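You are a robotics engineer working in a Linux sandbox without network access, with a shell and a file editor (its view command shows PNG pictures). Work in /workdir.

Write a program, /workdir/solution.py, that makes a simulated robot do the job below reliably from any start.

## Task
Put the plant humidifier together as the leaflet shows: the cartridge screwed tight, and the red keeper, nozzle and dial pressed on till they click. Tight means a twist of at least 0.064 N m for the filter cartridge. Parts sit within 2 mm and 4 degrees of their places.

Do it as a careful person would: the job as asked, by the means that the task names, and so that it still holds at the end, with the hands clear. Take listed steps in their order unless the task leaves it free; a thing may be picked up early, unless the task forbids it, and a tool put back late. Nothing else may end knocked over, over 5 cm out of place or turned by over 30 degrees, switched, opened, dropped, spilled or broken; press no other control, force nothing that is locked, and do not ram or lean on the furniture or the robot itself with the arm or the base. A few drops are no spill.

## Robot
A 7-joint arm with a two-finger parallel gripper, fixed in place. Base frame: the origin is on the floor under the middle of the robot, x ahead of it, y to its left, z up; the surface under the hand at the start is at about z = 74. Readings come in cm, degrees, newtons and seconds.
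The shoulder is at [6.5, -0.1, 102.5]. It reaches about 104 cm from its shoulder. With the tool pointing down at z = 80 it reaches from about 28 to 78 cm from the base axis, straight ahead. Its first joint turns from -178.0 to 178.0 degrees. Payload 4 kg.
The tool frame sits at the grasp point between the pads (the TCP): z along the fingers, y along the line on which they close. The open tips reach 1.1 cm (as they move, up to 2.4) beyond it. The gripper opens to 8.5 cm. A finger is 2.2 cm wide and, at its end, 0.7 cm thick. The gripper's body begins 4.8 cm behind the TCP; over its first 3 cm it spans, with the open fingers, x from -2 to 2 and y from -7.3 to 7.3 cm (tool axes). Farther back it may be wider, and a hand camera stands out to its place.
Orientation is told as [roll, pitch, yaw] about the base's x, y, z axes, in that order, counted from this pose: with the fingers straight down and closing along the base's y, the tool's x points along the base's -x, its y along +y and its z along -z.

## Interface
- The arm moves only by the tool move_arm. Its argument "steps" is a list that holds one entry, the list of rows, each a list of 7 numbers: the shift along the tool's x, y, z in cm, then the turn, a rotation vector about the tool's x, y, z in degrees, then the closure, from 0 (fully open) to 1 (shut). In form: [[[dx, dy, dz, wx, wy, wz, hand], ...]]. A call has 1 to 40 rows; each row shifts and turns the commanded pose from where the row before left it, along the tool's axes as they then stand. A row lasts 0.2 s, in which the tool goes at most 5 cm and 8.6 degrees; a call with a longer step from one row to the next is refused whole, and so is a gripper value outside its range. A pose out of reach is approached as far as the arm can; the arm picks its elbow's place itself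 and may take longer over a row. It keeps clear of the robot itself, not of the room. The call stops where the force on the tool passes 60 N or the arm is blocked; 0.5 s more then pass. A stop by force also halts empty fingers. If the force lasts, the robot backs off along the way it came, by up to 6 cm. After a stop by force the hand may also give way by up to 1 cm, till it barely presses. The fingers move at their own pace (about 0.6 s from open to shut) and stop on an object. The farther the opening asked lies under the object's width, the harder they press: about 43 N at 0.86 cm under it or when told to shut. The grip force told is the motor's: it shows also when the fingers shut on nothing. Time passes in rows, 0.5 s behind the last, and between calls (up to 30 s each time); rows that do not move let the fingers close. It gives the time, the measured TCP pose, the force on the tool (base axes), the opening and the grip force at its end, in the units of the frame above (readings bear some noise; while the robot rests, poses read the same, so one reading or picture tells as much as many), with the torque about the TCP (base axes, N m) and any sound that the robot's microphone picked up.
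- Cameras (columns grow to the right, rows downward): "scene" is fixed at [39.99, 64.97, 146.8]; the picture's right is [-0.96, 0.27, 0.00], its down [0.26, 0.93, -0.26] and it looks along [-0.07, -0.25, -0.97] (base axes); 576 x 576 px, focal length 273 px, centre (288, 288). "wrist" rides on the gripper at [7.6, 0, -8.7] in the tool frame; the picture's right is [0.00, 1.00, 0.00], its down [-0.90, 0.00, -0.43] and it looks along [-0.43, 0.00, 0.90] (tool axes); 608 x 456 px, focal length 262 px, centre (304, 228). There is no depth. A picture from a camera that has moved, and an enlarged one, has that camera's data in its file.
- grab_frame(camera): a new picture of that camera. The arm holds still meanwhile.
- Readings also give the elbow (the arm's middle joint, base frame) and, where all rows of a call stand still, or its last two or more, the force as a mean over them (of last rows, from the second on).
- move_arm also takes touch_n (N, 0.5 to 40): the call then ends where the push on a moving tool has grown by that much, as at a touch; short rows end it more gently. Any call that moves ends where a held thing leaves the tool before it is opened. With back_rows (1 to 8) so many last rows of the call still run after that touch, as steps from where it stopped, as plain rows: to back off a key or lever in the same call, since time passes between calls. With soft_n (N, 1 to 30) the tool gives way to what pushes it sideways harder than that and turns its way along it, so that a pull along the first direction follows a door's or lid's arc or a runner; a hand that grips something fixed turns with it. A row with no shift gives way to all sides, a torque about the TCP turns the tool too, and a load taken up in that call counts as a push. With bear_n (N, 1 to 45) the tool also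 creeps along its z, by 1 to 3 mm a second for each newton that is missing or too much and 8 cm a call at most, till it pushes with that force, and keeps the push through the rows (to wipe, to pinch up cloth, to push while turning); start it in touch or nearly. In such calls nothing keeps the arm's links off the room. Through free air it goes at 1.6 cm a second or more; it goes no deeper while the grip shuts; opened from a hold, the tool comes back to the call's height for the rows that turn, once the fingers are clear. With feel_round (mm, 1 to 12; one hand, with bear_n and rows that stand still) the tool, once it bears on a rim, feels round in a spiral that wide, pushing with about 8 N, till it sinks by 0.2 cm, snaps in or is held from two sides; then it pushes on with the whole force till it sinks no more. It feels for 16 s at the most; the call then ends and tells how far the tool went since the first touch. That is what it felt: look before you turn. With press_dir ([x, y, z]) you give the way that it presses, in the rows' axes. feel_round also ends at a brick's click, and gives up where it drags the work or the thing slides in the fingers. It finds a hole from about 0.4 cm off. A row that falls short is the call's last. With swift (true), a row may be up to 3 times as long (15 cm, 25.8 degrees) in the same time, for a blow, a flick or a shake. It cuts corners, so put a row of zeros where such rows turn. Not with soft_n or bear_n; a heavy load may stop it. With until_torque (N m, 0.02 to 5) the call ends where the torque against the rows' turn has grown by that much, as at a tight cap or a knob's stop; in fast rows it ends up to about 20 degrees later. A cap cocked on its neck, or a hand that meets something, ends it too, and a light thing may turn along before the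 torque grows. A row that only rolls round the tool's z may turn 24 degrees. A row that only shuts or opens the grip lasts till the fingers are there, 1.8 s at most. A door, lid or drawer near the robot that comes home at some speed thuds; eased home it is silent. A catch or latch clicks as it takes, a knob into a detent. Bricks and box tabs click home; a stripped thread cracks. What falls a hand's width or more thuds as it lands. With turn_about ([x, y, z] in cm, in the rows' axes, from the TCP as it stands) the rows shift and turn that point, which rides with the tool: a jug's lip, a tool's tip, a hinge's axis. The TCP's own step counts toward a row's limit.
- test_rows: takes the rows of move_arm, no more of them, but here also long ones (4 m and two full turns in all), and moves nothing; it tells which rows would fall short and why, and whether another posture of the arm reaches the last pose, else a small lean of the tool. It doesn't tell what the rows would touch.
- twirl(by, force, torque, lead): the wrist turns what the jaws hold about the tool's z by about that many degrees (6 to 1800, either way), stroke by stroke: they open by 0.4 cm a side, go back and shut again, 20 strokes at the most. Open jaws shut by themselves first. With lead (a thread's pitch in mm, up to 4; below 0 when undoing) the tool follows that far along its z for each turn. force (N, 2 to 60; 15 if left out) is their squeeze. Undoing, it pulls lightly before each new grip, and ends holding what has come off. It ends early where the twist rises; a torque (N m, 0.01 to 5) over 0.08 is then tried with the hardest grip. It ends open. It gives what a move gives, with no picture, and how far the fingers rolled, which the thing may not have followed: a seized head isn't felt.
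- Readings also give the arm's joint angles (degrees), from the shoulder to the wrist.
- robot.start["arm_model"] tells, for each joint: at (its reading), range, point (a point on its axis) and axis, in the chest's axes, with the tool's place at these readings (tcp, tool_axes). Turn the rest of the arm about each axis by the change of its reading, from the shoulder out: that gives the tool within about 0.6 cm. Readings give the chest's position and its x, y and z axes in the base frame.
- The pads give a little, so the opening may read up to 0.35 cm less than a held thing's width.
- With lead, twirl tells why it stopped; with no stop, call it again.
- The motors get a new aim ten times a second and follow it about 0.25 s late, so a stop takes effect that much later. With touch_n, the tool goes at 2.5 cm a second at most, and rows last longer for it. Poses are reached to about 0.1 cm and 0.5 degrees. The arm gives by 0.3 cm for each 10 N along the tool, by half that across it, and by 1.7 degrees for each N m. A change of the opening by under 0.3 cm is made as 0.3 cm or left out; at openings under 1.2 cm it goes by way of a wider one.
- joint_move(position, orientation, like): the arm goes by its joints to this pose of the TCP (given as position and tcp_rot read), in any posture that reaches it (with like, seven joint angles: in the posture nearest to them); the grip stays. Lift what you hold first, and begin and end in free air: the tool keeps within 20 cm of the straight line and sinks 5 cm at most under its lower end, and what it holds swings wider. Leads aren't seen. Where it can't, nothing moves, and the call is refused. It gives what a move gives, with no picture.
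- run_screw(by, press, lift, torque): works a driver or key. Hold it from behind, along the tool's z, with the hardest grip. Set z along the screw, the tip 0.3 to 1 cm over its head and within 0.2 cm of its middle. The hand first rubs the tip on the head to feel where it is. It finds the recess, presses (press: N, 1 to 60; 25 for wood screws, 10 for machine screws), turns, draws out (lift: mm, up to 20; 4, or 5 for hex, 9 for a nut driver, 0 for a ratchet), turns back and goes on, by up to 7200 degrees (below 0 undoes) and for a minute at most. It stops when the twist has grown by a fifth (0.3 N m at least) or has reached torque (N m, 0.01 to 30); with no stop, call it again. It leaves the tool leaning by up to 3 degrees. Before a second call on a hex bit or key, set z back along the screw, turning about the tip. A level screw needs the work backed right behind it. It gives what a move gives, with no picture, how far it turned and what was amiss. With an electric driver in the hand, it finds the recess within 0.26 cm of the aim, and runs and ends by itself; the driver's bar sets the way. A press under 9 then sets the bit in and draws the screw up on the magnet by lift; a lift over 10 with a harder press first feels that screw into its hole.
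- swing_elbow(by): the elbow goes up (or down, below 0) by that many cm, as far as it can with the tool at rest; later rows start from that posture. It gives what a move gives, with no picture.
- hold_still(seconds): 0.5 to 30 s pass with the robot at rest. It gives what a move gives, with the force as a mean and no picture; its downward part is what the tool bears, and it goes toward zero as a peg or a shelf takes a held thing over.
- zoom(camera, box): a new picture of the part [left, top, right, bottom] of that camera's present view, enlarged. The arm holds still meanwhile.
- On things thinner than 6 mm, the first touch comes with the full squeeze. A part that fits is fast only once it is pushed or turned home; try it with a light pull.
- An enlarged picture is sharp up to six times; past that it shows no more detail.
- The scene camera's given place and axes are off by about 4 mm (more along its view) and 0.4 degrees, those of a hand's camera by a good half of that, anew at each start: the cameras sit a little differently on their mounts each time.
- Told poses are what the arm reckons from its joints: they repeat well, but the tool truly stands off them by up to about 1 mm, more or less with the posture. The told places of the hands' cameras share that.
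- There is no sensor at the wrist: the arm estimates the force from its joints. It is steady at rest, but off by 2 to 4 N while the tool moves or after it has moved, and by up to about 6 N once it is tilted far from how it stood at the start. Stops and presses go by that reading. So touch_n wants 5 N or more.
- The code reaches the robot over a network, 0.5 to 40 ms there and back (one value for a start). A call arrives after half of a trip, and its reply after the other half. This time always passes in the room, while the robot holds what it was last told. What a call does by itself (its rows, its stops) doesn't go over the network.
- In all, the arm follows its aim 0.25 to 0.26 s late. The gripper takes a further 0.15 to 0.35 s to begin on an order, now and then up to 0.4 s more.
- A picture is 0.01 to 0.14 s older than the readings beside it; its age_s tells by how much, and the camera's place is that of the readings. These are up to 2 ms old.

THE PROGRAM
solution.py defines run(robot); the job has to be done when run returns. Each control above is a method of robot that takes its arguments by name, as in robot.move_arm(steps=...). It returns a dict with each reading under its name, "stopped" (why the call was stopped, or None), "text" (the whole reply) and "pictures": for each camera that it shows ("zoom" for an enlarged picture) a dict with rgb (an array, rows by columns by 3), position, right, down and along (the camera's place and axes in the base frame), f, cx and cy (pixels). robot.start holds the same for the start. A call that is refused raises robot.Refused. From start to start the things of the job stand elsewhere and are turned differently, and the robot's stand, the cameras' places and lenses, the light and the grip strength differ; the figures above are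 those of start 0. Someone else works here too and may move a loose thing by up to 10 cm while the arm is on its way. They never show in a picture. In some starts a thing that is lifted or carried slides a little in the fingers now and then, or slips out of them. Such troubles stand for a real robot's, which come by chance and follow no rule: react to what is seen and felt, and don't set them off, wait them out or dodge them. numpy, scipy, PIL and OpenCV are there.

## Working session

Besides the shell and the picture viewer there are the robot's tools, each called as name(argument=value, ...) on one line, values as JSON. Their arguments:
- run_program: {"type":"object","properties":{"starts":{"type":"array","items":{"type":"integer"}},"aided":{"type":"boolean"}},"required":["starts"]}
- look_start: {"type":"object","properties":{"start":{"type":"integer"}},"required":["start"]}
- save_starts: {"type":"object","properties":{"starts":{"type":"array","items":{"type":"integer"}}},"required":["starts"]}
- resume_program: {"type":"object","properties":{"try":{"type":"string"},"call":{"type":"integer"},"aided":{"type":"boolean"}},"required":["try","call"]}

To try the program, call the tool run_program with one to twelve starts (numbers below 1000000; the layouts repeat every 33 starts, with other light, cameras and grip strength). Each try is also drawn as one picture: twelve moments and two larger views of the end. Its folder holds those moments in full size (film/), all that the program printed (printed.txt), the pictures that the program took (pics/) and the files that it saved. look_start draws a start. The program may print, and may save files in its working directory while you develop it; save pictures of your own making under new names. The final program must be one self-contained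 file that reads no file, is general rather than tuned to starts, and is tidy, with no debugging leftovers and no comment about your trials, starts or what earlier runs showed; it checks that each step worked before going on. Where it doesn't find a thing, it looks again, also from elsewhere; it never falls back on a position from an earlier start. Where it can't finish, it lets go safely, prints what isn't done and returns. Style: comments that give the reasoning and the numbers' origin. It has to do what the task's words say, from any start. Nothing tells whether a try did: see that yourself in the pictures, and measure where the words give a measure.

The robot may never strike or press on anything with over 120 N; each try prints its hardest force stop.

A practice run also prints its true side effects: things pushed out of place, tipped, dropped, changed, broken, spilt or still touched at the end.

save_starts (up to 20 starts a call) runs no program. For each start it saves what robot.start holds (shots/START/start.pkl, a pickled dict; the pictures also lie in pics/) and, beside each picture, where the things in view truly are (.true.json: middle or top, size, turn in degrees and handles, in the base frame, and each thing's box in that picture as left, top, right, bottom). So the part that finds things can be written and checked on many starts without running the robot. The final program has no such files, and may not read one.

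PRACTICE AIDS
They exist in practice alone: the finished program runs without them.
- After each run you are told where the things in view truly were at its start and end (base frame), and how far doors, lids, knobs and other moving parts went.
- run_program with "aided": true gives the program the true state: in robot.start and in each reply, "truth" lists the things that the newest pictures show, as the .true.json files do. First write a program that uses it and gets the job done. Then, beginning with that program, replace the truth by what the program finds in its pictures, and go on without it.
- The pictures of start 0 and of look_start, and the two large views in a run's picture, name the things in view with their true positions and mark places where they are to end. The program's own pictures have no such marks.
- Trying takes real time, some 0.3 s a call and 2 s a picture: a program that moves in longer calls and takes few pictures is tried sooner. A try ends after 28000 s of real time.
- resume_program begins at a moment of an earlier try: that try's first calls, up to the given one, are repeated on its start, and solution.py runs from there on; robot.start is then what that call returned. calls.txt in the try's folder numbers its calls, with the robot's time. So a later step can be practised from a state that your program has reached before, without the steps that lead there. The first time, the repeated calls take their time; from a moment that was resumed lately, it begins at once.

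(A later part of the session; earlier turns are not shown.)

```bash
cd /workdir && ls -la . src dev && wc -l src/*.py dev/*.py
```

```text
.:
total 88
drwxr-xr-x 10 agent agent  4096 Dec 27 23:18 .
drwxr-xr-x 22 root  root   4096 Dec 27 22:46 ..
drwxr-xr-x  2 agent agent  4096 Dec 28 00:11 __pycache__
drwxr-xr-x  2 agent agent  4096 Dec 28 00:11 dev
drwxr-xr-x  2 agent agent  4096 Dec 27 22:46 pics
drwxr-xr-x 13 agent agent  4096 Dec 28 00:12 runs
drwxr-xr-x 22 agent agent  4096 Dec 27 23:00 shots
-rw-r--r--  1 agent agent 39476 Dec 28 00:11 solution.py
drwxr-xr-x  2 agent agent  4096 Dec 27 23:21 src
drwxr-xr-x  3 agent agent  4096 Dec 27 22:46 start0
-rw-r--r--  1 agent agent   964 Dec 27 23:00 t1.py
drwxr-xr-x  2 agent agent  4096 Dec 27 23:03 v

dev:
total 34276
drwxr-xr-x  2 agent agent     4096 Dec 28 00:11 .
drwxr-xr-x 10 agent agent     4096 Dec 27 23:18 ..
-rwxr-xr-x  1 agent agent      267 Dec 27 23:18 build.sh
-rw-r--r--  1 agent agent      228 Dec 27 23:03 cal0.pkl
-rw-r--r--  1 agent agent     1859 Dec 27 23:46 devtools.py
-rw-r--r--  1 agent agent 34962450 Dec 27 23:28 dims.pkl
-rw-r--r--  1 agent agent      919 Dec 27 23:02 e1.py
-rw-r--r--  1 agent agent     1847 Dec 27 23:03 e2.py
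-rw-r--r--  1 agent agent     1002 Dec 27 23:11 e3.py
-rw-r--r--  1 agent agent     1713 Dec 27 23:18 e4.py
-rw-r--r--  1 agent agent    13097 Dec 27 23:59 e5.py
-rw-r--r--  1 agent agent      629 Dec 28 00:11 e6.py
-rw-r--r--  1 agent agent     3209 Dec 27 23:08 geo.py
-rw-r--r--  1 agent agent     2752 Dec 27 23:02 lib0.py
-rw-r--r--  1 agent agent     1806 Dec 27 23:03 m1.py
-rw-r--r--  1 agent agent      712 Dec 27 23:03 m2.py
-rw-r--r--  1 agent agent      784 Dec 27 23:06 m3.py
-rw-r--r--  1 agent agent     1087 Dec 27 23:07 m4.py
-rw-r--r--  1 agent agent      964 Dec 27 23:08 m5.py
-rw-r--r--  1 agent agent      801 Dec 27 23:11 m6.py
-rw-r--r--  1 agent agent      582 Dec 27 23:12 m7.py
-rw-r--r--  1 agent agent     2263 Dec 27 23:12 m8.py
-rw-r--r--  1 agent agent      569 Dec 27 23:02 mont.py
-rw-r--r--  1 agent agent      849 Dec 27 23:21 off.py
-rw-r--r--  1 agent agent      367 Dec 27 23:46 show.py
-rw-r--r--  1 agent agent     1295 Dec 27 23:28 t_dims.py
-rw-r--r--  1 agent agent      670 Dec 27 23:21 t_fit.py
-rw-r--r--  1 agent agent      891 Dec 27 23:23 t_fit2.py
-rw-r--r--  1 agent agent     1702 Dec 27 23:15 t_ik.py
-rw-r--r--  1 agent agent      580 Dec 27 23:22 t_mount.py
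-rw-r--r--  1 agent agent     1827 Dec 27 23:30 t_plan.py

src:
total 52
drwxr-xr-x  2 agent agent 4096 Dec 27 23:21 .
drwxr-xr-x 10 agent agent 4096 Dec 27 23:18 ..
-rw-r--r--  1 agent agent 7751 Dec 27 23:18 10_geometry.py
-rw-r--r--  1 agent agent 7998 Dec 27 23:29 20_parts.py
-rw-r--r--  1 agent agent 8728 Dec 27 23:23 30_vision.py
-rw-r--r--  1 agent agent 5283 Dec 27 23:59 50_arm.py
-rw-r--r--  1 agent agent 7228 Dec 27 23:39 60_bench.py
  191 src/10_geometry.py
  167 src/20_parts.py
  185 src/30_vision.py
  112 src/50_arm.py
  145 src/60_bench.py
   29 dev/devtools.py
   17 dev/e1.py
   27 dev/e2.py
   20 dev/e3.py
   30 dev/e4.py
  240 dev/e5.py
   11 dev/e6.py
   58 dev/geo.py
   47 dev/lib0.py
   36 dev/m1.py
   13 dev/m2.py
   17 dev/m3.py
   20 dev/m4.py
   19 dev/m5.py
   17 dev/m6.py
   13 dev/m7.py
   30 dev/m8.py
   11 dev/mont.py
   16 dev/off.py
    8 dev/show.py
   21 dev/t_dims.py
   13 dev/t_fit.py
   18 dev/t_fit2.py
   24 dev/t_ik.py
   10 dev/t_mount.py
   36 dev/t_plan.py
 1601 total
```

```bash
cd /workdir && cat src/10_geometry.py src/20_parts.py
```

```text
import cv2
import numpy as np
from scipy import ndimage
from scipy.optimize import least_squares
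from scipy.spatial.transform import Rotation

# --------------------------------------------------------------------------
# Poses and the arm's reach. Lengths are in cm, angles in degrees. A pose is
# (point, matrix whose columns are the axes), in the base frame.
# --------------------------------------------------------------------------

X, Y, Z = np.eye(3)
ROT_ZERO = np.diag([-1.0, 1.0, -1.0])    # the tool's axes where tcp_rot reads 0
SHOULDER = np.array([6.0, 0.0, 102.5])   # this and the lengths: from arm_model
UPPER_ARM, FOREARM, WRIST_TO_TCP = 42.1, 31.4, 31.0
STRETCH = 72.0                           # 1.5 short of straight, where the arm is singular


class Trouble(Exception):
    """Something did not work; the text says what."""


def norm(v):
    return np.linalg.norm(v, axis=-1)


def unit(v):
    return v / np.maximum(norm(v), 1e-9)[..., None]


def wrap(angle):
    return (angle + 180.0) % 360.0 - 180.0


def azimuth(v):
    return np.degrees(np.arctan2(v[1], v[0]))


def level(angle):
    """The horizontal unit vector with that azimuth."""
    return np.array([np.cos(np.radians(angle)), np.sin(np.radians(angle)), 0.0])


def turn(vector):
    """The rotation matrix of a rotation vector in degrees."""
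    return cv2.Rodrigues(np.radians(np.asarray(vector, float)))[0]


def turn_between(start, end):
    """The rotation vector that takes start to end, in start's own axes."""
    return Rotation.from_matrix(start.T @ end).as_rotvec(degrees=True)


def angle_between(a, b):
    return np.degrees(np.arccos(np.clip(unit(a) @ unit(b), -1.0, 1.0)))


def axes_along(axis):
    """Some right-handed axes whose z is the given one."""
    x = unit(np.cross(Y if abs(axis[1]) < 0.9 else X, axis))
    return np.column_stack([x, np.cross(axis, x), axis])


def hand_axes(heading, tilt):
    """Tool axes with a level closing line and the camera's side towards heading.

    With a positive tilt the fingers point that way too and the camera rises.
    """
    return turn(Z * heading) @ np.diag([1.0, -1.0, -1.0]) @ turn(Y * tilt)


def heading_and_tilt(axes):
    heading = azimuth(axes[:, 1]) + 90.0
    return heading, np.degrees(np.arctan2(axes[:, 2] @ level(heading), -axes[2, 2]))


def outward(point):
    """The azimuth of a point as seen from the shoulder."""
    return azimuth(point - SHOULDER)


def posture(point, axes):
    """Joint angles for a pose with the elbow on top, or None if it is out of reach."""
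    to_wrist = point - WRIST_TO_TCP * axes[:, 2] - SHOULDER
    span = norm(to_wrist)
    # Nearer than 27 the elbow meets its 145 degree limit; over the base, joint 1 spins.
    if not 27.0 < span < STRETCH or norm(to_wrist[:2]) < 15.0:
        return None
    bend = 180.0 - np.degrees(np.arccos(
        (UPPER_ARM ** 2 + FOREARM ** 2 - span ** 2) / (2 * UPPER_ARM * FOREARM)))
    lean = angle_between(to_wrist, Z) - np.degrees(np.arccos(
        (UPPER_ARM ** 2 + span ** 2 - FOREARM ** 2) / (2 * UPPER_ARM * span)))
    swing = azimuth(to_wrist)
    wrist = (turn(Z * swing) @ turn(Y * (lean + bend))).T @ axes
    pitch = angle_between(wrist[:, 2], Z)
    roll = azimuth(wrist[:, 2])
    if abs(roll) > 90.0:
        roll, pitch = wrap(roll + 180.0), -pitch
    spin = azimuth(((turn(Z * roll) @ turn(Y * pitch)).T @ wrist)[:, 0]) + 180.0
    if abs(pitch) > 112.0 or abs(wrap(spin)) > 160.0:    # the limits are 117 and 175
        return None
    return np.array([swing, lean, 0.0, bend, -roll, pitch, -wrap(spin)])


def strain(joints):
    """A cost from 0 to about 1 for postures near a limit or a singularity."""
    return (max(0.0, 45.0 - joints[3]) / 50.0 + max(0.0, 25.0 - abs(joints[5])) / 50.0
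            + max(0.0, abs(joints[4]) - 45.0) / 150.0 + (abs(joints[6]) / 250.0) ** 2)


def between(start, end, share):
    """A pose on the way between two poses.

    The point goes round the shoulder's vertical, and the hand turns the way that
    keeps its camera off the robot's side, where the last joint has its stop.
    """
    both = []
    for point, axes in (start, end):
        heading, tilt = heading_and_tilt(axes)
        roll = turn_between(hand_axes(heading, tilt), axes)
        away = outward(point)
        both.append([away, norm((point - SHOULDER)[:2]), point[2],
                     wrap(heading - away), tilt, *roll])
    away, radius, z, heading, tilt, *roll = np.array(both).T @ [1.0 - share, share]
    point = SHOULDER * [1, 1, 0] + radius * level(away) + z * Z
    return point, hand_axes(away + heading, tilt) @ turn(roll)


def poses_along(start, end, step, step_angle):
    """Poses after start up to end, no more than the given steps apart."""
    probe = [between(start, end, s) for s in np.linspace(0.0, 1.0, 5)]
    steps = 4 * max(max(norm(b[0] - a[0]) / step, norm(turn_between(a[1], b[1])) / step_angle)
                    for a, b in zip(probe, probe[1:]))
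    count = max(1, int(np.ceil(steps)))
    return [between(start, end, (i + 1) / count) for i in range(count)]


# --------------------------------------------------------------------------
# The hand's shape, as balls (x, y, z, radius) in the tool frame. The figures
# are from the robot's description and from pictures of the hand.
# --------------------------------------------------------------------------

WIDEST = 8.5
CAMERA_AT = np.array([7.58, 0.0, -8.85])
CAMERA_PITCH = 25.5                      # so with this tilt the camera looks straight down
CAMERA_AXES = np.column_stack([Y, turn(-Y * CAMERA_PITCH) @ -X, turn(-Y * CAMERA_PITCH) @ Z])


def tip_reach(opening):
    """How far the tips stand beyond the TCP: they swing on links 5.7 long."""
    return 1.1 + 0.95 * (np.sqrt(5.68 ** 2 - (opening / 2 - 0.54) ** 2) - 4.3)


def hand_balls(opening):
    inner, tip = opening / 2, tip_reach(opening)
    knuckle = (5.6 + 0.08 * opening, -6.5 - 0.29 * opening)
    bars = []    # (x, from (y, z), to (y, z), radius, number of balls)
    for x in (-0.77, -0.26, 0.26, 0.77):
        bars.append((x, (inner + 0.33, tip - 0.33), (inner + 0.33, tip - 3.6), 0.35, 6))
    for x in (-1, 1):
        bars += [(0.4 * x, (inner + 0.9, tip - 1.1), (inner + 0.9, tip - 4.0), 0.45, 4),
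                 (1.35 * x, (inner + 0.7, tip - 4.6), (1.3, -8.0), 0.65, 5),
                 (0.8 * x, (inner + 2.5, tip - 5.1), knuckle, 0.7, 5)]
    bars += [(0.0, (0.8, -6.4), (2.8, -8.3), 1.6, 3),          # palm
             (-4.4, (1.1, -9.0), (1.1, -11.4), 1.3, 3),        # box opposite the camera
             (6.3, (1.2, -15.6), (3.2, -15.6), 2.1, 2)]        # housing behind the camera
    half = np.array([[x, y, z, radius] for x, a, b, radius, count in bars
                     for y, z in np.linspace(a, b, count)])
    middle = [[8.1, 0, -9.9, 2.2], [5.0, 0, -12.0, 1.0], [0, 0, -13.0, 4.0]]    # camera, coupling
    middle += [[0, 0, z, 4.8] for z in (-17.0, -21.0, -26.0, -31.0)]            # wrist
    return np.vstack([half, half * [1, -1, 1, 1], middle])


def placed(balls, pose):
    return np.column_stack([pose[0] + balls[:, :3] @ pose[1].T, balls[:, 3]])


# --------------------------------------------------------------------------
# Obstacles: each gives the distance from points to it, below 0 inside.
# --------------------------------------------------------------------------

def block(middle, axes, half_sizes):
    def distance(points):
        excess = np.abs((points - middle) @ axes) - half_sizes
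        return norm(np.maximum(excess, 0.0)) + np.minimum(excess.max(axis=-1), 0.0)
    return distance


def clearance(balls, obstacles):
    return min((float(np.min(distance(balls[:, :3]) - balls[:, 3])) for distance in obstacles),
               default=np.inf)


# --------------------------------------------------------------------------
# The kit. Every part is turned about its own z, with z = 0 at its foot. The
# outlines (radius, height) were measured in pictures of the parts.
# --------------------------------------------------------------------------

class Solid:
    """A solid of revolution; marks are further circles that show on its surface."""

    CELL = 0.02

    def __init__(self, outline, marks=(), at=(0.0, 0.0, 0.0)):
        self.outline, self.at = np.array(outline, float), np.array(at, float)
        self.circles = [c for c in (*outline, *marks) if c[0] > 0]
        self.radius, self.height = self.outline.max(axis=0)
        self.corner = np.array([-self.radius, self.outline[:, 1].min()]) - 1.0
        size = (np.array([self.radius, self.height]) + 1.0 - self.corner) / self.CELL
        filled = np.zeros(size[::-1].astype(int) + 1, np.uint8)
        for side in (1, -1):
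            corners = np.rint((self.outline * [side, 1] - self.corner) / self.CELL)
            cv2.fillPoly(filled, [corners.astype(np.int32)], 1)
        self.field = self.CELL * (ndimage.distance_transform_edt(1 - filled)
                                  - ndimage.distance_transform_edt(filled))

    def distance(self, points):
        points = points - self.at
        cell = (np.stack([norm(points[..., :2]), points[..., 2]], -1) - self.corner) / self.CELL
        known = np.clip(cell, 0, np.array(self.field.shape[::-1]) - 1)
        index = np.rint(known).astype(int)
        return self.field[index[..., 1], index[..., 0]] + self.CELL * norm(cell - known)

    def edges(self, eye):
        """Points and tangents of the circles, and of the flanks as seen from the eye."""
        points, tangents = [], []
        for radius, z in self.circles:
            angles = np.linspace(0, 360, int(16 + 22 * np.sqrt(radius) + 8 * radius), False)
            points += [radius * level(a) + z * Z for a in angles]
            tangents += [level(a + 90) for a in angles]
        eye = eye - self.at
        for (r0, z0), (r1, z1) in zip(self.outline, self.outline[1:]):
            if z1 - z0 < 0.4:
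                continue
            grazing = (r0 + (r1 - r0) / (z1 - z0) * (eye[2] - z0)) / max(norm(eye[:2]), 1e-6)
            if abs(grazing) >= 1:
                continue
            for side in (-1, 1):
                ray = level(azimuth(eye) + side * np.degrees(np.arccos(grazing)))
                ends = np.array([r0 * ray + z0 * Z, r1 * ray + z1 * Z])
                count = int(4 + 5 * (z1 - z0))
                points += list(np.linspace(*ends, count + 2)[1:-1])
                tangents += [unit(ends[1] - ends[0])] * count
        return np.array(points) + self.at, np.array(tangents)


class Part:
    """A part's shape and, once it has been seen, its pose."""

    def __init__(self, name, colour, solids, waist, tips_at):
        self.name, self.colour, self.solids = name, colour, solids
        self.waist, self.tips_at = waist, tips_at    # gripped at this width, down to this height
        self.radius, self.height = solids[0].radius, solids[0].height
        self.pose = None                             # None while it is lost or in the hand
        self.host, self.fitted = None, False

    def goes_on(self, host, place, depth, fastening):
        self.host, self.place, self.depth, self.fastening = host, place, depth, fastening

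    @property
    def seat(self):
        return self.host.point(self.place)

    def obstacle(self, pose=None):
        foot, axes = pose or self.pose

        def distance(points):
            local = (points - foot) @ axes
            return np.min([solid.distance(local) for solid in self.solids], axis=0)
        return distance

    def edges(self, pose, eye):
        """Edge points and tangents in the part's own frame."""
        found = [solid.edges((eye - pose[0]) @ pose[1]) for solid in self.solids]
        return np.vstack([f[0] for f in found]), np.vstack([f[1] for f in found])

    def balls(self):
        """Balls that line the part's outside, in its own frame."""
        balls = []
        for solid in self.solids:
            size = min(0.5, solid.radius)
            for z in np.linspace(size, solid.height - size, 2 + int(solid.height / 2.5)):
                wall = solid.outline[np.abs(solid.outline[:, 1] - z) < solid.height, 0].max()
                for angle in np.linspace(0, 360, int(4 + 4 * wall), False):
                    balls.append([*(solid.at + (wall - size) * level(angle) + z * Z), size])
        return np.array(balls)

    def point(self, local):
        return self.pose[0] + self.pose[1] @ np.asarray(local, float)

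    @property
    def middle(self):
        return self.point(Z * self.height / 2)

    @property
    def axis(self):
        return self.pose[1][:, 2]


# Places in the base's frame, whose x points at the control box.
FLOOR, LEDGE, BOX_TOP = 3.3, 4.3, 2.6
POST = np.array([0.0, -3.2, 0.0])
STUD = np.array([0.0, 3.2, 0.0])
SPINDLE = np.array([8.9, 0.0, 0.0])


def make_kit():
    """The parts by name, in the leaflet's order."""
    base = Part("base", "white", [
        Solid([(0, 0), (6, 0), (6, 5.08), (5.92, 5.2), (5.72, 5.2), (5.54, 4.98), (5.54, LEDGE),
               (5, LEDGE), (5, FLOOR), (1.1, FLOOR), (1.1, 4.1), (0.94, 4.28), (0, 4.28)],
              marks=[(0.7, 4.29)]),
        Solid([(0, FLOOR), (0.3, FLOOR), (0.3, 5.2), (0.24, 5.2), (0.24, 5.9), (0.13, 6), (0, 6)],
              at=POST),
        Solid([(0, FLOOR), (0.41, FLOOR), (0.41, 4.1), (0.31, 4.27), (0, 4.27)], at=STUD),
        Solid([(0, BOX_TOP), (0.3, BOX_TOP), (0.3, 3.5), (0.2, 3.6), (0, 3.6)],
              marks=[(1.5, BOX_TOP), (1.64, BOX_TOP)], at=SPINDLE)], 2.2, 3.55)
    ring = Part("float ring", "yellow", [Solid(
        [(0.5, 0), (1.1, 0), (1.1, 1.4), (0.5, 1.4), (0.38, 1.28), (0.38, 0.12)])], 2.2, 0.4)
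    keeper = Part("keeper", "red", [Solid(
        [(0.35, 0), (0.7, 0), (0.7, 1.3), (0.6, 1.4), (0, 1.4), (0, 0.9), (0.25, 0.9),
         (0.25, 0.1)])], 1.4, 0.35)
    cartridge = Part("cartridge", "teal", [Solid(
        [(0.57, 0), (1.25, 0), (1.25, 1.35), (1.29, 1.35), (1.29, 3.08), (1.17, 3.2), (0, 3.2),
         (0, 1.1), (0.42, 1.1), (0.42, 0.15)])], 2.6, 2.15)
    tank = Part("tank", "blue", [Solid(
        [(1.45, 2.6), (5.1, 2.6), (5.1, 0), (5.5, 0), (5.5, 10), (5.22, 10), (5.09, 9.85),
         (5.09, 3), (1.77, 3), (1.77, 10), (1.57, 10), (1.45, 9.85)])], 3.55, 7.8)
    pipe = Part("pipe", "grey", [Solid(
        [(0.97, 0), (1.38, 0), (1.38, 14.1), (1.25, 14.1), (1.25, 14.88), (1.14, 15),
         (0.97, 15)])], 2.76, 11.8)
    lid = Part("lid", "white", [Solid(
        [(1.48, 0.7), (4.8, 0.7), (4.8, 0), (5.05, 0), (5.05, 0.7), (5.5, 0.7), (5.5, 1.1),
         (2.1, 1.1), (2.1, 2.8), (1.48, 2.8)])], 4.2, 1.4)
    nozzle = Part("nozzle", "black", [Solid(
        [(1.4, 0), (1.7, 0), (1.7, 2), (1.15, 2.7), (0, 2.7), (0, 1), (1.27, 1),
         (1.27, 0.12)])], 3.4, 0.4)
    dial = Part("dial", "orange", [Solid(
        [(0.42, 0), (1.26, 0), (1.26, 1.68), (1.14, 1.8), (0, 1.8), (0, 1.1), (0.31, 1.1),
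         (0.31, 0.1)])], 2.6, 0.4)

    # What each part goes on, where its foot ends up in that part's frame, how far above
    # that it first meets it, and how it is fastened.
    ring.goes_on(base, POST + FLOOR * Z, 2.7, "laid")
    keeper.goes_on(base, POST + 5.2 * Z, 0.8, "pressed")
    cartridge.goes_on(base, STUD + FLOOR * Z, 1.0, "screwed")
    tank.goes_on(base, LEDGE * Z, 0.9, "laid")
    pipe.goes_on(tank, 2.6 * Z, 7.4, "laid")
    lid.goes_on(tank, 9.3 * Z, 7.6, "laid")
    nozzle.goes_on(pipe, 14.1 * Z, 0.9, "pressed")
    dial.goes_on(base, SPINDLE + BOX_TOP * Z, 1.0, "pressed")
    return {part.name: part
            for part in (base, ring, keeper, cartridge, tank, pipe, lid, nozzle, dial)}


def control_box(pose):
    """The base's control box as an obstacle."""
    return block(pose[0] + pose[1] @ [8.2, 0.0, BOX_TOP / 2], pose[1], [2.6, 2.4, BOX_TOP / 2])
```

```bash
cd /workdir && cat src/30_vision.py src/50_arm.py
```

```text
# --------------------------------------------------------------------------
# Pictures, and fitting a part's edges to them
# --------------------------------------------------------------------------

def compose(outer, inner):
    return outer[0] + outer[1] @ inner[0], outer[1] @ inner[1]


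def relative(outer, pose):
    """The pose in the frame of outer."""
    return (pose[0] - outer[0]) @ outer[1], outer[1].T @ pose[1]


def sample(image, pixels):
    """The image's values at pixel coordinates (a grid of them); 0 outside the image."""
    pixels = np.clip(pixels - 0.5, -9, 9999).astype(np.float32)
    return cv2.remap(image, pixels[..., 0], pixels[..., 1], cv2.INTER_LINEAR)


class View:
    """A camera's pose and lens, with its picture and the hand as it stood then."""

    def __init__(self, picture, camera=None, hand=None, opening=WIDEST):
        self.rgb, self.f = picture.get("rgb"), picture["f"]
        self.centre = np.array([picture["cx"], picture["cy"]])
        self.camera = camera or (np.array(picture["position"]), np.column_stack(
            [picture["right"], picture["down"], picture["along"]]))
        self.hand, self.opening = hand, opening

    @property
    def eye(self):
        return self.camera[0]

    def project(self, points):
        local = (points - self.eye) @ self.camera[1]
        return self.centre + self.f * local[..., :2] / np.maximum(local[..., 2:], 1e-3)

    def on_level(self, pixels, z):
        """Where the rays through the pixels meet the height z."""
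        flat = (np.asarray(pixels, float) - self.centre) / self.f
        rays = np.concatenate([flat, np.ones_like(flat[..., :1])], -1) @ self.camera[1].T
        return self.eye + rays * (z - self.eye[2]) / np.minimum(rays[..., 2:], -1e-3)

    def scale(self, point):
        """Pixels per cm at that point."""
        return self.f / max((point - self.eye) @ self.camera[1][:, 2], 1.0)

    def framed(self, pixels, margin=0):
        size = np.array(self.rgb.shape[1::-1])
        return np.all((pixels > margin) & (pixels < size - margin), axis=-1)

    def behind_hand(self, points):
        balls = placed(hand_balls(self.opening), self.hand)
        rays, centres = unit(points - self.eye), balls[:, :3] - self.eye
        along = rays @ centres.T
        hit = (norm(centres) ** 2 - along ** 2 < balls[:, 3] ** 2) & (along > 0)
        hit &= (along < norm(points - self.eye)[:, None]) & (norm(centres) > balls[:, 3] + 0.5)
        return hit.any(axis=1)

    def smooth(self, blur):
        return cv2.GaussianBlur(self.rgb.astype(np.float32), (0, 0), blur)


def hidden(points, eye, obstacles, depth=0.05):
    """Which points lie behind an obstacle, found by stepping along their rays."""
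    steps = np.concatenate([np.arange(0.1, 2.0, 0.1), np.arange(2.0, 18.0, 0.3)])
    steps = steps[steps < norm(points - eye).min()]
    probes = points[:, None] + unit(eye - points)[:, None] * steps[:, None]
    blocked = np.zeros(len(points), bool)
    for distance in obstacles:
        blocked |= (distance(probes) < -depth).any(axis=1)
    return blocked


class Outline:
    """The edges of a part that a view should show, and their matches in the picture."""

    def __init__(self, view, part, pose, obstacles):
        self.view = view
        points, tangents = part.edges(pose, view.eye)
        world = pose[0] + points @ pose[1].T
        keep = view.framed(view.project(world), 4) & ~view.behind_hand(world)
        if keep.any():
            keep[keep] = ~hidden(world[keep], view.eye, [part.obstacle(pose), *obstacles])
        if keep.sum() < 20:
            raise Trouble(f"the {part.name} is out of sight")
        self.points, self.tangents = points[keep], tangents[keep]
        self.image = view.smooth(1.0)

    def pixels(self, pose):
        return self.view.project(pose[0] + self.points @ pose[1].T)

    def normals(self, pose):
        ahead = self.view.project(pose[0] + (self.points + 0.01 * self.tangents) @ pose[1].T)
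        return unit(ahead - self.pixels(pose))[:, ::-1] * [1, -1]

    def search(self, pose, ways, span):
        """The pose, shifted by up to span along two ways, that lies best on the picture's edges."""
        scale = self.view.scale(pose[0] + pose[1] @ self.points.mean(axis=0))
        pitch = max(2.0, span * scale / 22)
        image = self.view.smooth(0.7 * pitch)
        gain = (pitch / 8 / (image.mean(axis=2) + 25))[..., None]
        gx, gy = cv2.Sobel(image, -1, 1, 0) * gain, cv2.Sobel(image, -1, 0, 1) * gain
        tensor = np.dstack([(gx * gx).sum(2), (gx * gy).sum(2), (gy * gy).sum(2)])
        steps = np.arange(-span, span + 1e-6, pitch / scale)
        shifts = np.stack(np.meshgrid(steps, steps), -1).reshape(-1, 2) @ np.array(ways)
        some = slice(None, None, 1 + len(self.points) // 350)
        world = pose[0] + self.points[some] @ pose[1].T
        xx, xy, yy = np.moveaxis(sample(tensor, self.view.project(world + shifts[:, None])), -1, 0)
        nx, ny = self.normals(pose)[some].T
        across = xx * nx * nx + 2 * xy * nx * ny + yy * ny * ny
        # An edge counts as far as it runs the right way, and strong ones no more than clear ones.
        score = (across ** 2 / (xx + yy + 1e-9) / (across + 0.04 ** 2)) ** 2
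        return pose[0] + shifts[np.argmax(score.mean(axis=1))], pose[1]

    def match(self, pose, window):
        """For each point, find the edge across it within so many pixels."""
        offsets = np.arange(-window - 1.0, window + 1.1, 0.5)
        pixels, self.normal = self.pixels(pose), self.normals(pose)
        strips = sample(self.image, pixels[:, None] + offsets[:, None] * self.normal[:, None])
        slope = norm(strips[:, 2:] - strips[:, :-2]) / (strips.mean(axis=(1, 2)) + 25)[:, None]
        left, mid, right = slope[:, :-2], slope[:, 1:-1], slope[:, 2:]
        offsets = offsets[2:-2]
        strength = np.where((mid >= left) & (mid > right), mid ** 2 / (mid ** 2 + 0.025 ** 2), 0.0)
        best = np.arange(len(pixels)), np.argmax(strength * np.exp(-(offsets / window) ** 2), axis=1)
        bend = np.minimum((left - 2 * mid + right)[best], -1e-9)
        offset = offsets[best[1]] + np.clip(0.25 * (left - right)[best] / bend, -0.5, 0.5)
        self.found, self.weight = pixels + offset[:, None] * self.normal, strength[best]

    def misses(self, pose):
        return np.sum((self.pixels(pose) - self.found) * self.normal, axis=1)

    def support(self, pose):
        """The share of the outline that lies on a clear edge, to 1.5 pixels."""
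        self.match(pose, 3.0)
        return float(np.mean(self.weight * (np.abs(self.misses(pose)) < 1.5)))


def adjust(outlines, poses_for, unknowns):
    """The amounts for which poses_for(amounts) lays each outline on its picture's edges.

    An amount of 1 is what may be expected of that unknown beforehand.
    """
    def misses(amounts):
        return np.concatenate([o.misses(p) for o, p in zip(outlines, poses_for(amounts))])

    amounts = np.zeros(unknowns)
    for window in (7.0, 7.0, 6.0, 5.0, 4.0, 3.0, 3.0, 2.5):
        for outline, pose in zip(outlines, poses_for(amounts)):
            outline.match(pose, window)
        miss = misses(amounts)
        slope = np.column_stack([misses(amounts + 0.01 * way) - miss
                                 for way in np.eye(unknowns)]) / 0.01
        # Neighbouring points err together, so some ten of them count as one reading.
        weight = 0.1 * np.concatenate([outline.weight for outline in outlines])
        weight /= (1 + (2.5 * miss / window) ** 2) ** 2
        amounts -= np.linalg.solve(slope.T @ (weight[:, None] * slope) + np.eye(unknowns),
                                   slope.T @ (weight * miss) + amounts)
    return amounts


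def nudged(pose, shift, spin, pivot):
    return pivot + shift + turn(spin) @ (pose[0] - pivot), turn(spin) @ pose[1]


def fit(view, part, pose, shifts, turns=(), span=0.0, obstacles=(), pivot=None):
    """The pose near the given one at which the part matches the view, and its support.

    shifts and turns are the ways in which it may move, each as long as the move to
    be expected. The first two shifts are searched over the span before refining.
    """
    if span:
        pose = Outline(view, part, pose, obstacles).search(pose, unit(np.array(shifts[:2])), span)
    outline = Outline(view, part, pose, obstacles)
    if pivot is None:
        pivot = pose[0] + pose[1][:, 2] * part.height / 2
    ways = np.array([[*s, 0, 0, 0] for s in shifts] + [[0, 0, 0, *t] for t in turns], float)

    def poses_for(amounts):
        return [nudged(pose, *np.split(amounts @ ways, 2), pivot)]

    best = poses_for(adjust([outline], poses_for, len(ways)))[0]
    return best, outline.support(best)


# --------------------------------------------------------------------------
# The robot
# --------------------------------------------------------------------------

class Arm:
    """The robot's controls in terms of poses, with its latest readings."""

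    def __init__(self, robot):
        self.robot = robot
        self.mount = (CAMERA_AT, CAMERA_AXES)    # the wrist camera in the tool frame
        self.lens = {k: robot.start["pictures"]["wrist"][k] for k in ("f", "cx", "cy")}
        self.heard = ""
        self.note(robot.start)
        self.asked = self.width

    def note(self, reply):
        self.reply, self.width = reply, reply["grip_width"]
        self.force = np.array(reply["ft_force"])
        axes = Rotation.from_euler("xyz", reply["tcp_rot"], degrees=True).as_matrix() @ ROT_ZERO
        self.pose = np.array(reply["position"]), axes
        self.heard += reply["text"].lower()
        log_reply(reply)  #DEV
        return reply["stopped"]

    def call(self, control, **arguments):
        """Run a control; gives the reason if it was stopped."""
        log_call(control, arguments)  #DEV
        return self.note(getattr(self.robot, control)(**arguments))

    def follow(self, poses, **options):
        """Move through the poses, one row each."""
        closure = float(np.clip(1.0 - self.asked / WIDEST, 0.0, 1.0))
        rows = [[*map(float, relative(a, b)[0]), *map(float, turn_between(a[1], b[1])), closure]
                for a, b in zip([self.pose, *poses], poses)]
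        for first in range(0, len(rows), 40):
            stopped = self.call("move_arm", steps=[rows[first:first + 40]], **options)
            if stopped:
                return stopped
        return None

    def shift(self, by, step=1.0, **options):
        """Move straight, by so much a row."""
        count = max(1, int(np.ceil(norm(by) / step)))
        point, axes = self.pose
        return self.follow([(point + by * (i + 1) / count, axes) for i in range(count)], **options)

    def rest(self):
        """Let the arm settle: it creeps for about half a second after a call."""
        self.call("hold_still", seconds=0.7)

    def trim(self, goal, within=0.05):
        """Steer by the readings onto a pose close by; the joints stick by about 0.1 cm."""
        for gain in (1.0, 1.0, 0.7, 0.7, 0.5):
            miss, twist = goal[0] - self.pose[0], turn_between(self.pose[1], goal[1])
            if norm(miss * [1, 1, 0.5]) < within and norm(twist[:2]) < 0.4:
                break
            twist *= norm(twist[:2]) > 0.3
            target = self.pose[0] + gain * miss, self.pose[1] @ turn(gain * twist)
            self.follow(poses_along(self.pose, target, 0.8, 3.0))
            self.rest()

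    def give(self, force):
        """How far the tool yields to a force: a little every way, and about shoulder and elbow."""
        levers = self.pose[0] - SHOULDER, self.pose[0] - self.reply["elbow"]
        return 0.03 * force + 1e-5 * sum(np.cross(np.cross(arm, force), arm) for arm in levers)

    def unwind(self):
        """Roll the last joint back from its stop, the hand being in free air."""
        roll = self.reply["joint angles"][6] - np.clip(self.reply["joint angles"][6], -90, 90)
        point, axes = self.pose
        self.follow([(point, axes @ turn(Z * roll * share)) for share in np.linspace(0.1, 1, 10)])

    def jaws(self, opening):
        self.asked = float(np.clip(opening, 0.0, WIDEST))
        return self.follow([self.pose])

    def jump(self, pose):
        """Go by the joints, into the posture with the elbow on top."""
        angles = Rotation.from_matrix(pose[1] @ ROT_ZERO.T).as_euler("xyz", degrees=True)
        return self.call("joint_move", position=pose[0].tolist(), orientation=angles.tolist(),
                         like=posture(*pose).tolist())

    def raise_elbow(self):
        """The elbow wanders sideways in long moves; the plans count on its being on top."""
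        if abs(self.reply["joint angles"][2]) > 35.0:
            self.call("swing_elbow", by=30.0)

    def wrist_view(self, picture):
        return View(picture, compose(self.pose, self.mount), self.pose, self.width)

    def snap(self):
        """The wrist camera's whole picture."""
        reply = self.robot.grab_frame(camera="wrist")
        note_truth(reply)  #DEV
        return self.wrist_view(reply["pictures"]["wrist"])

    def close_up(self, points, margin):
        """An enlarged wrist picture that shows the points with a margin in cm round them."""
        lens = self.wrist_view(self.lens)
        points = np.atleast_2d(points)
        pixels, size = lens.project(points), 2 * lens.centre
        need = np.ptp(pixels, axis=0) / 2 + margin * lens.scale(points.mean(axis=0))
        # Sharp up to six times; over 55 pixels a cm would show only the parts' flutes.
        least = max(1 / 6, lens.scale(points.mean(axis=0)) / 55.0)
        half = size / 2 * min(1.0, max((2 * need / size).max(), least))
        middle = np.clip((pixels.min(axis=0) + pixels.max(axis=0)) / 2, half, size - half)
        box = [int(round(v)) for v in (*(middle - half), *(middle + half))]
        reply = self.robot.zoom(camera="wrist", box=box)
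        note_truth(reply)  #DEV
        return self.wrist_view(reply["pictures"]["zoom"])
```

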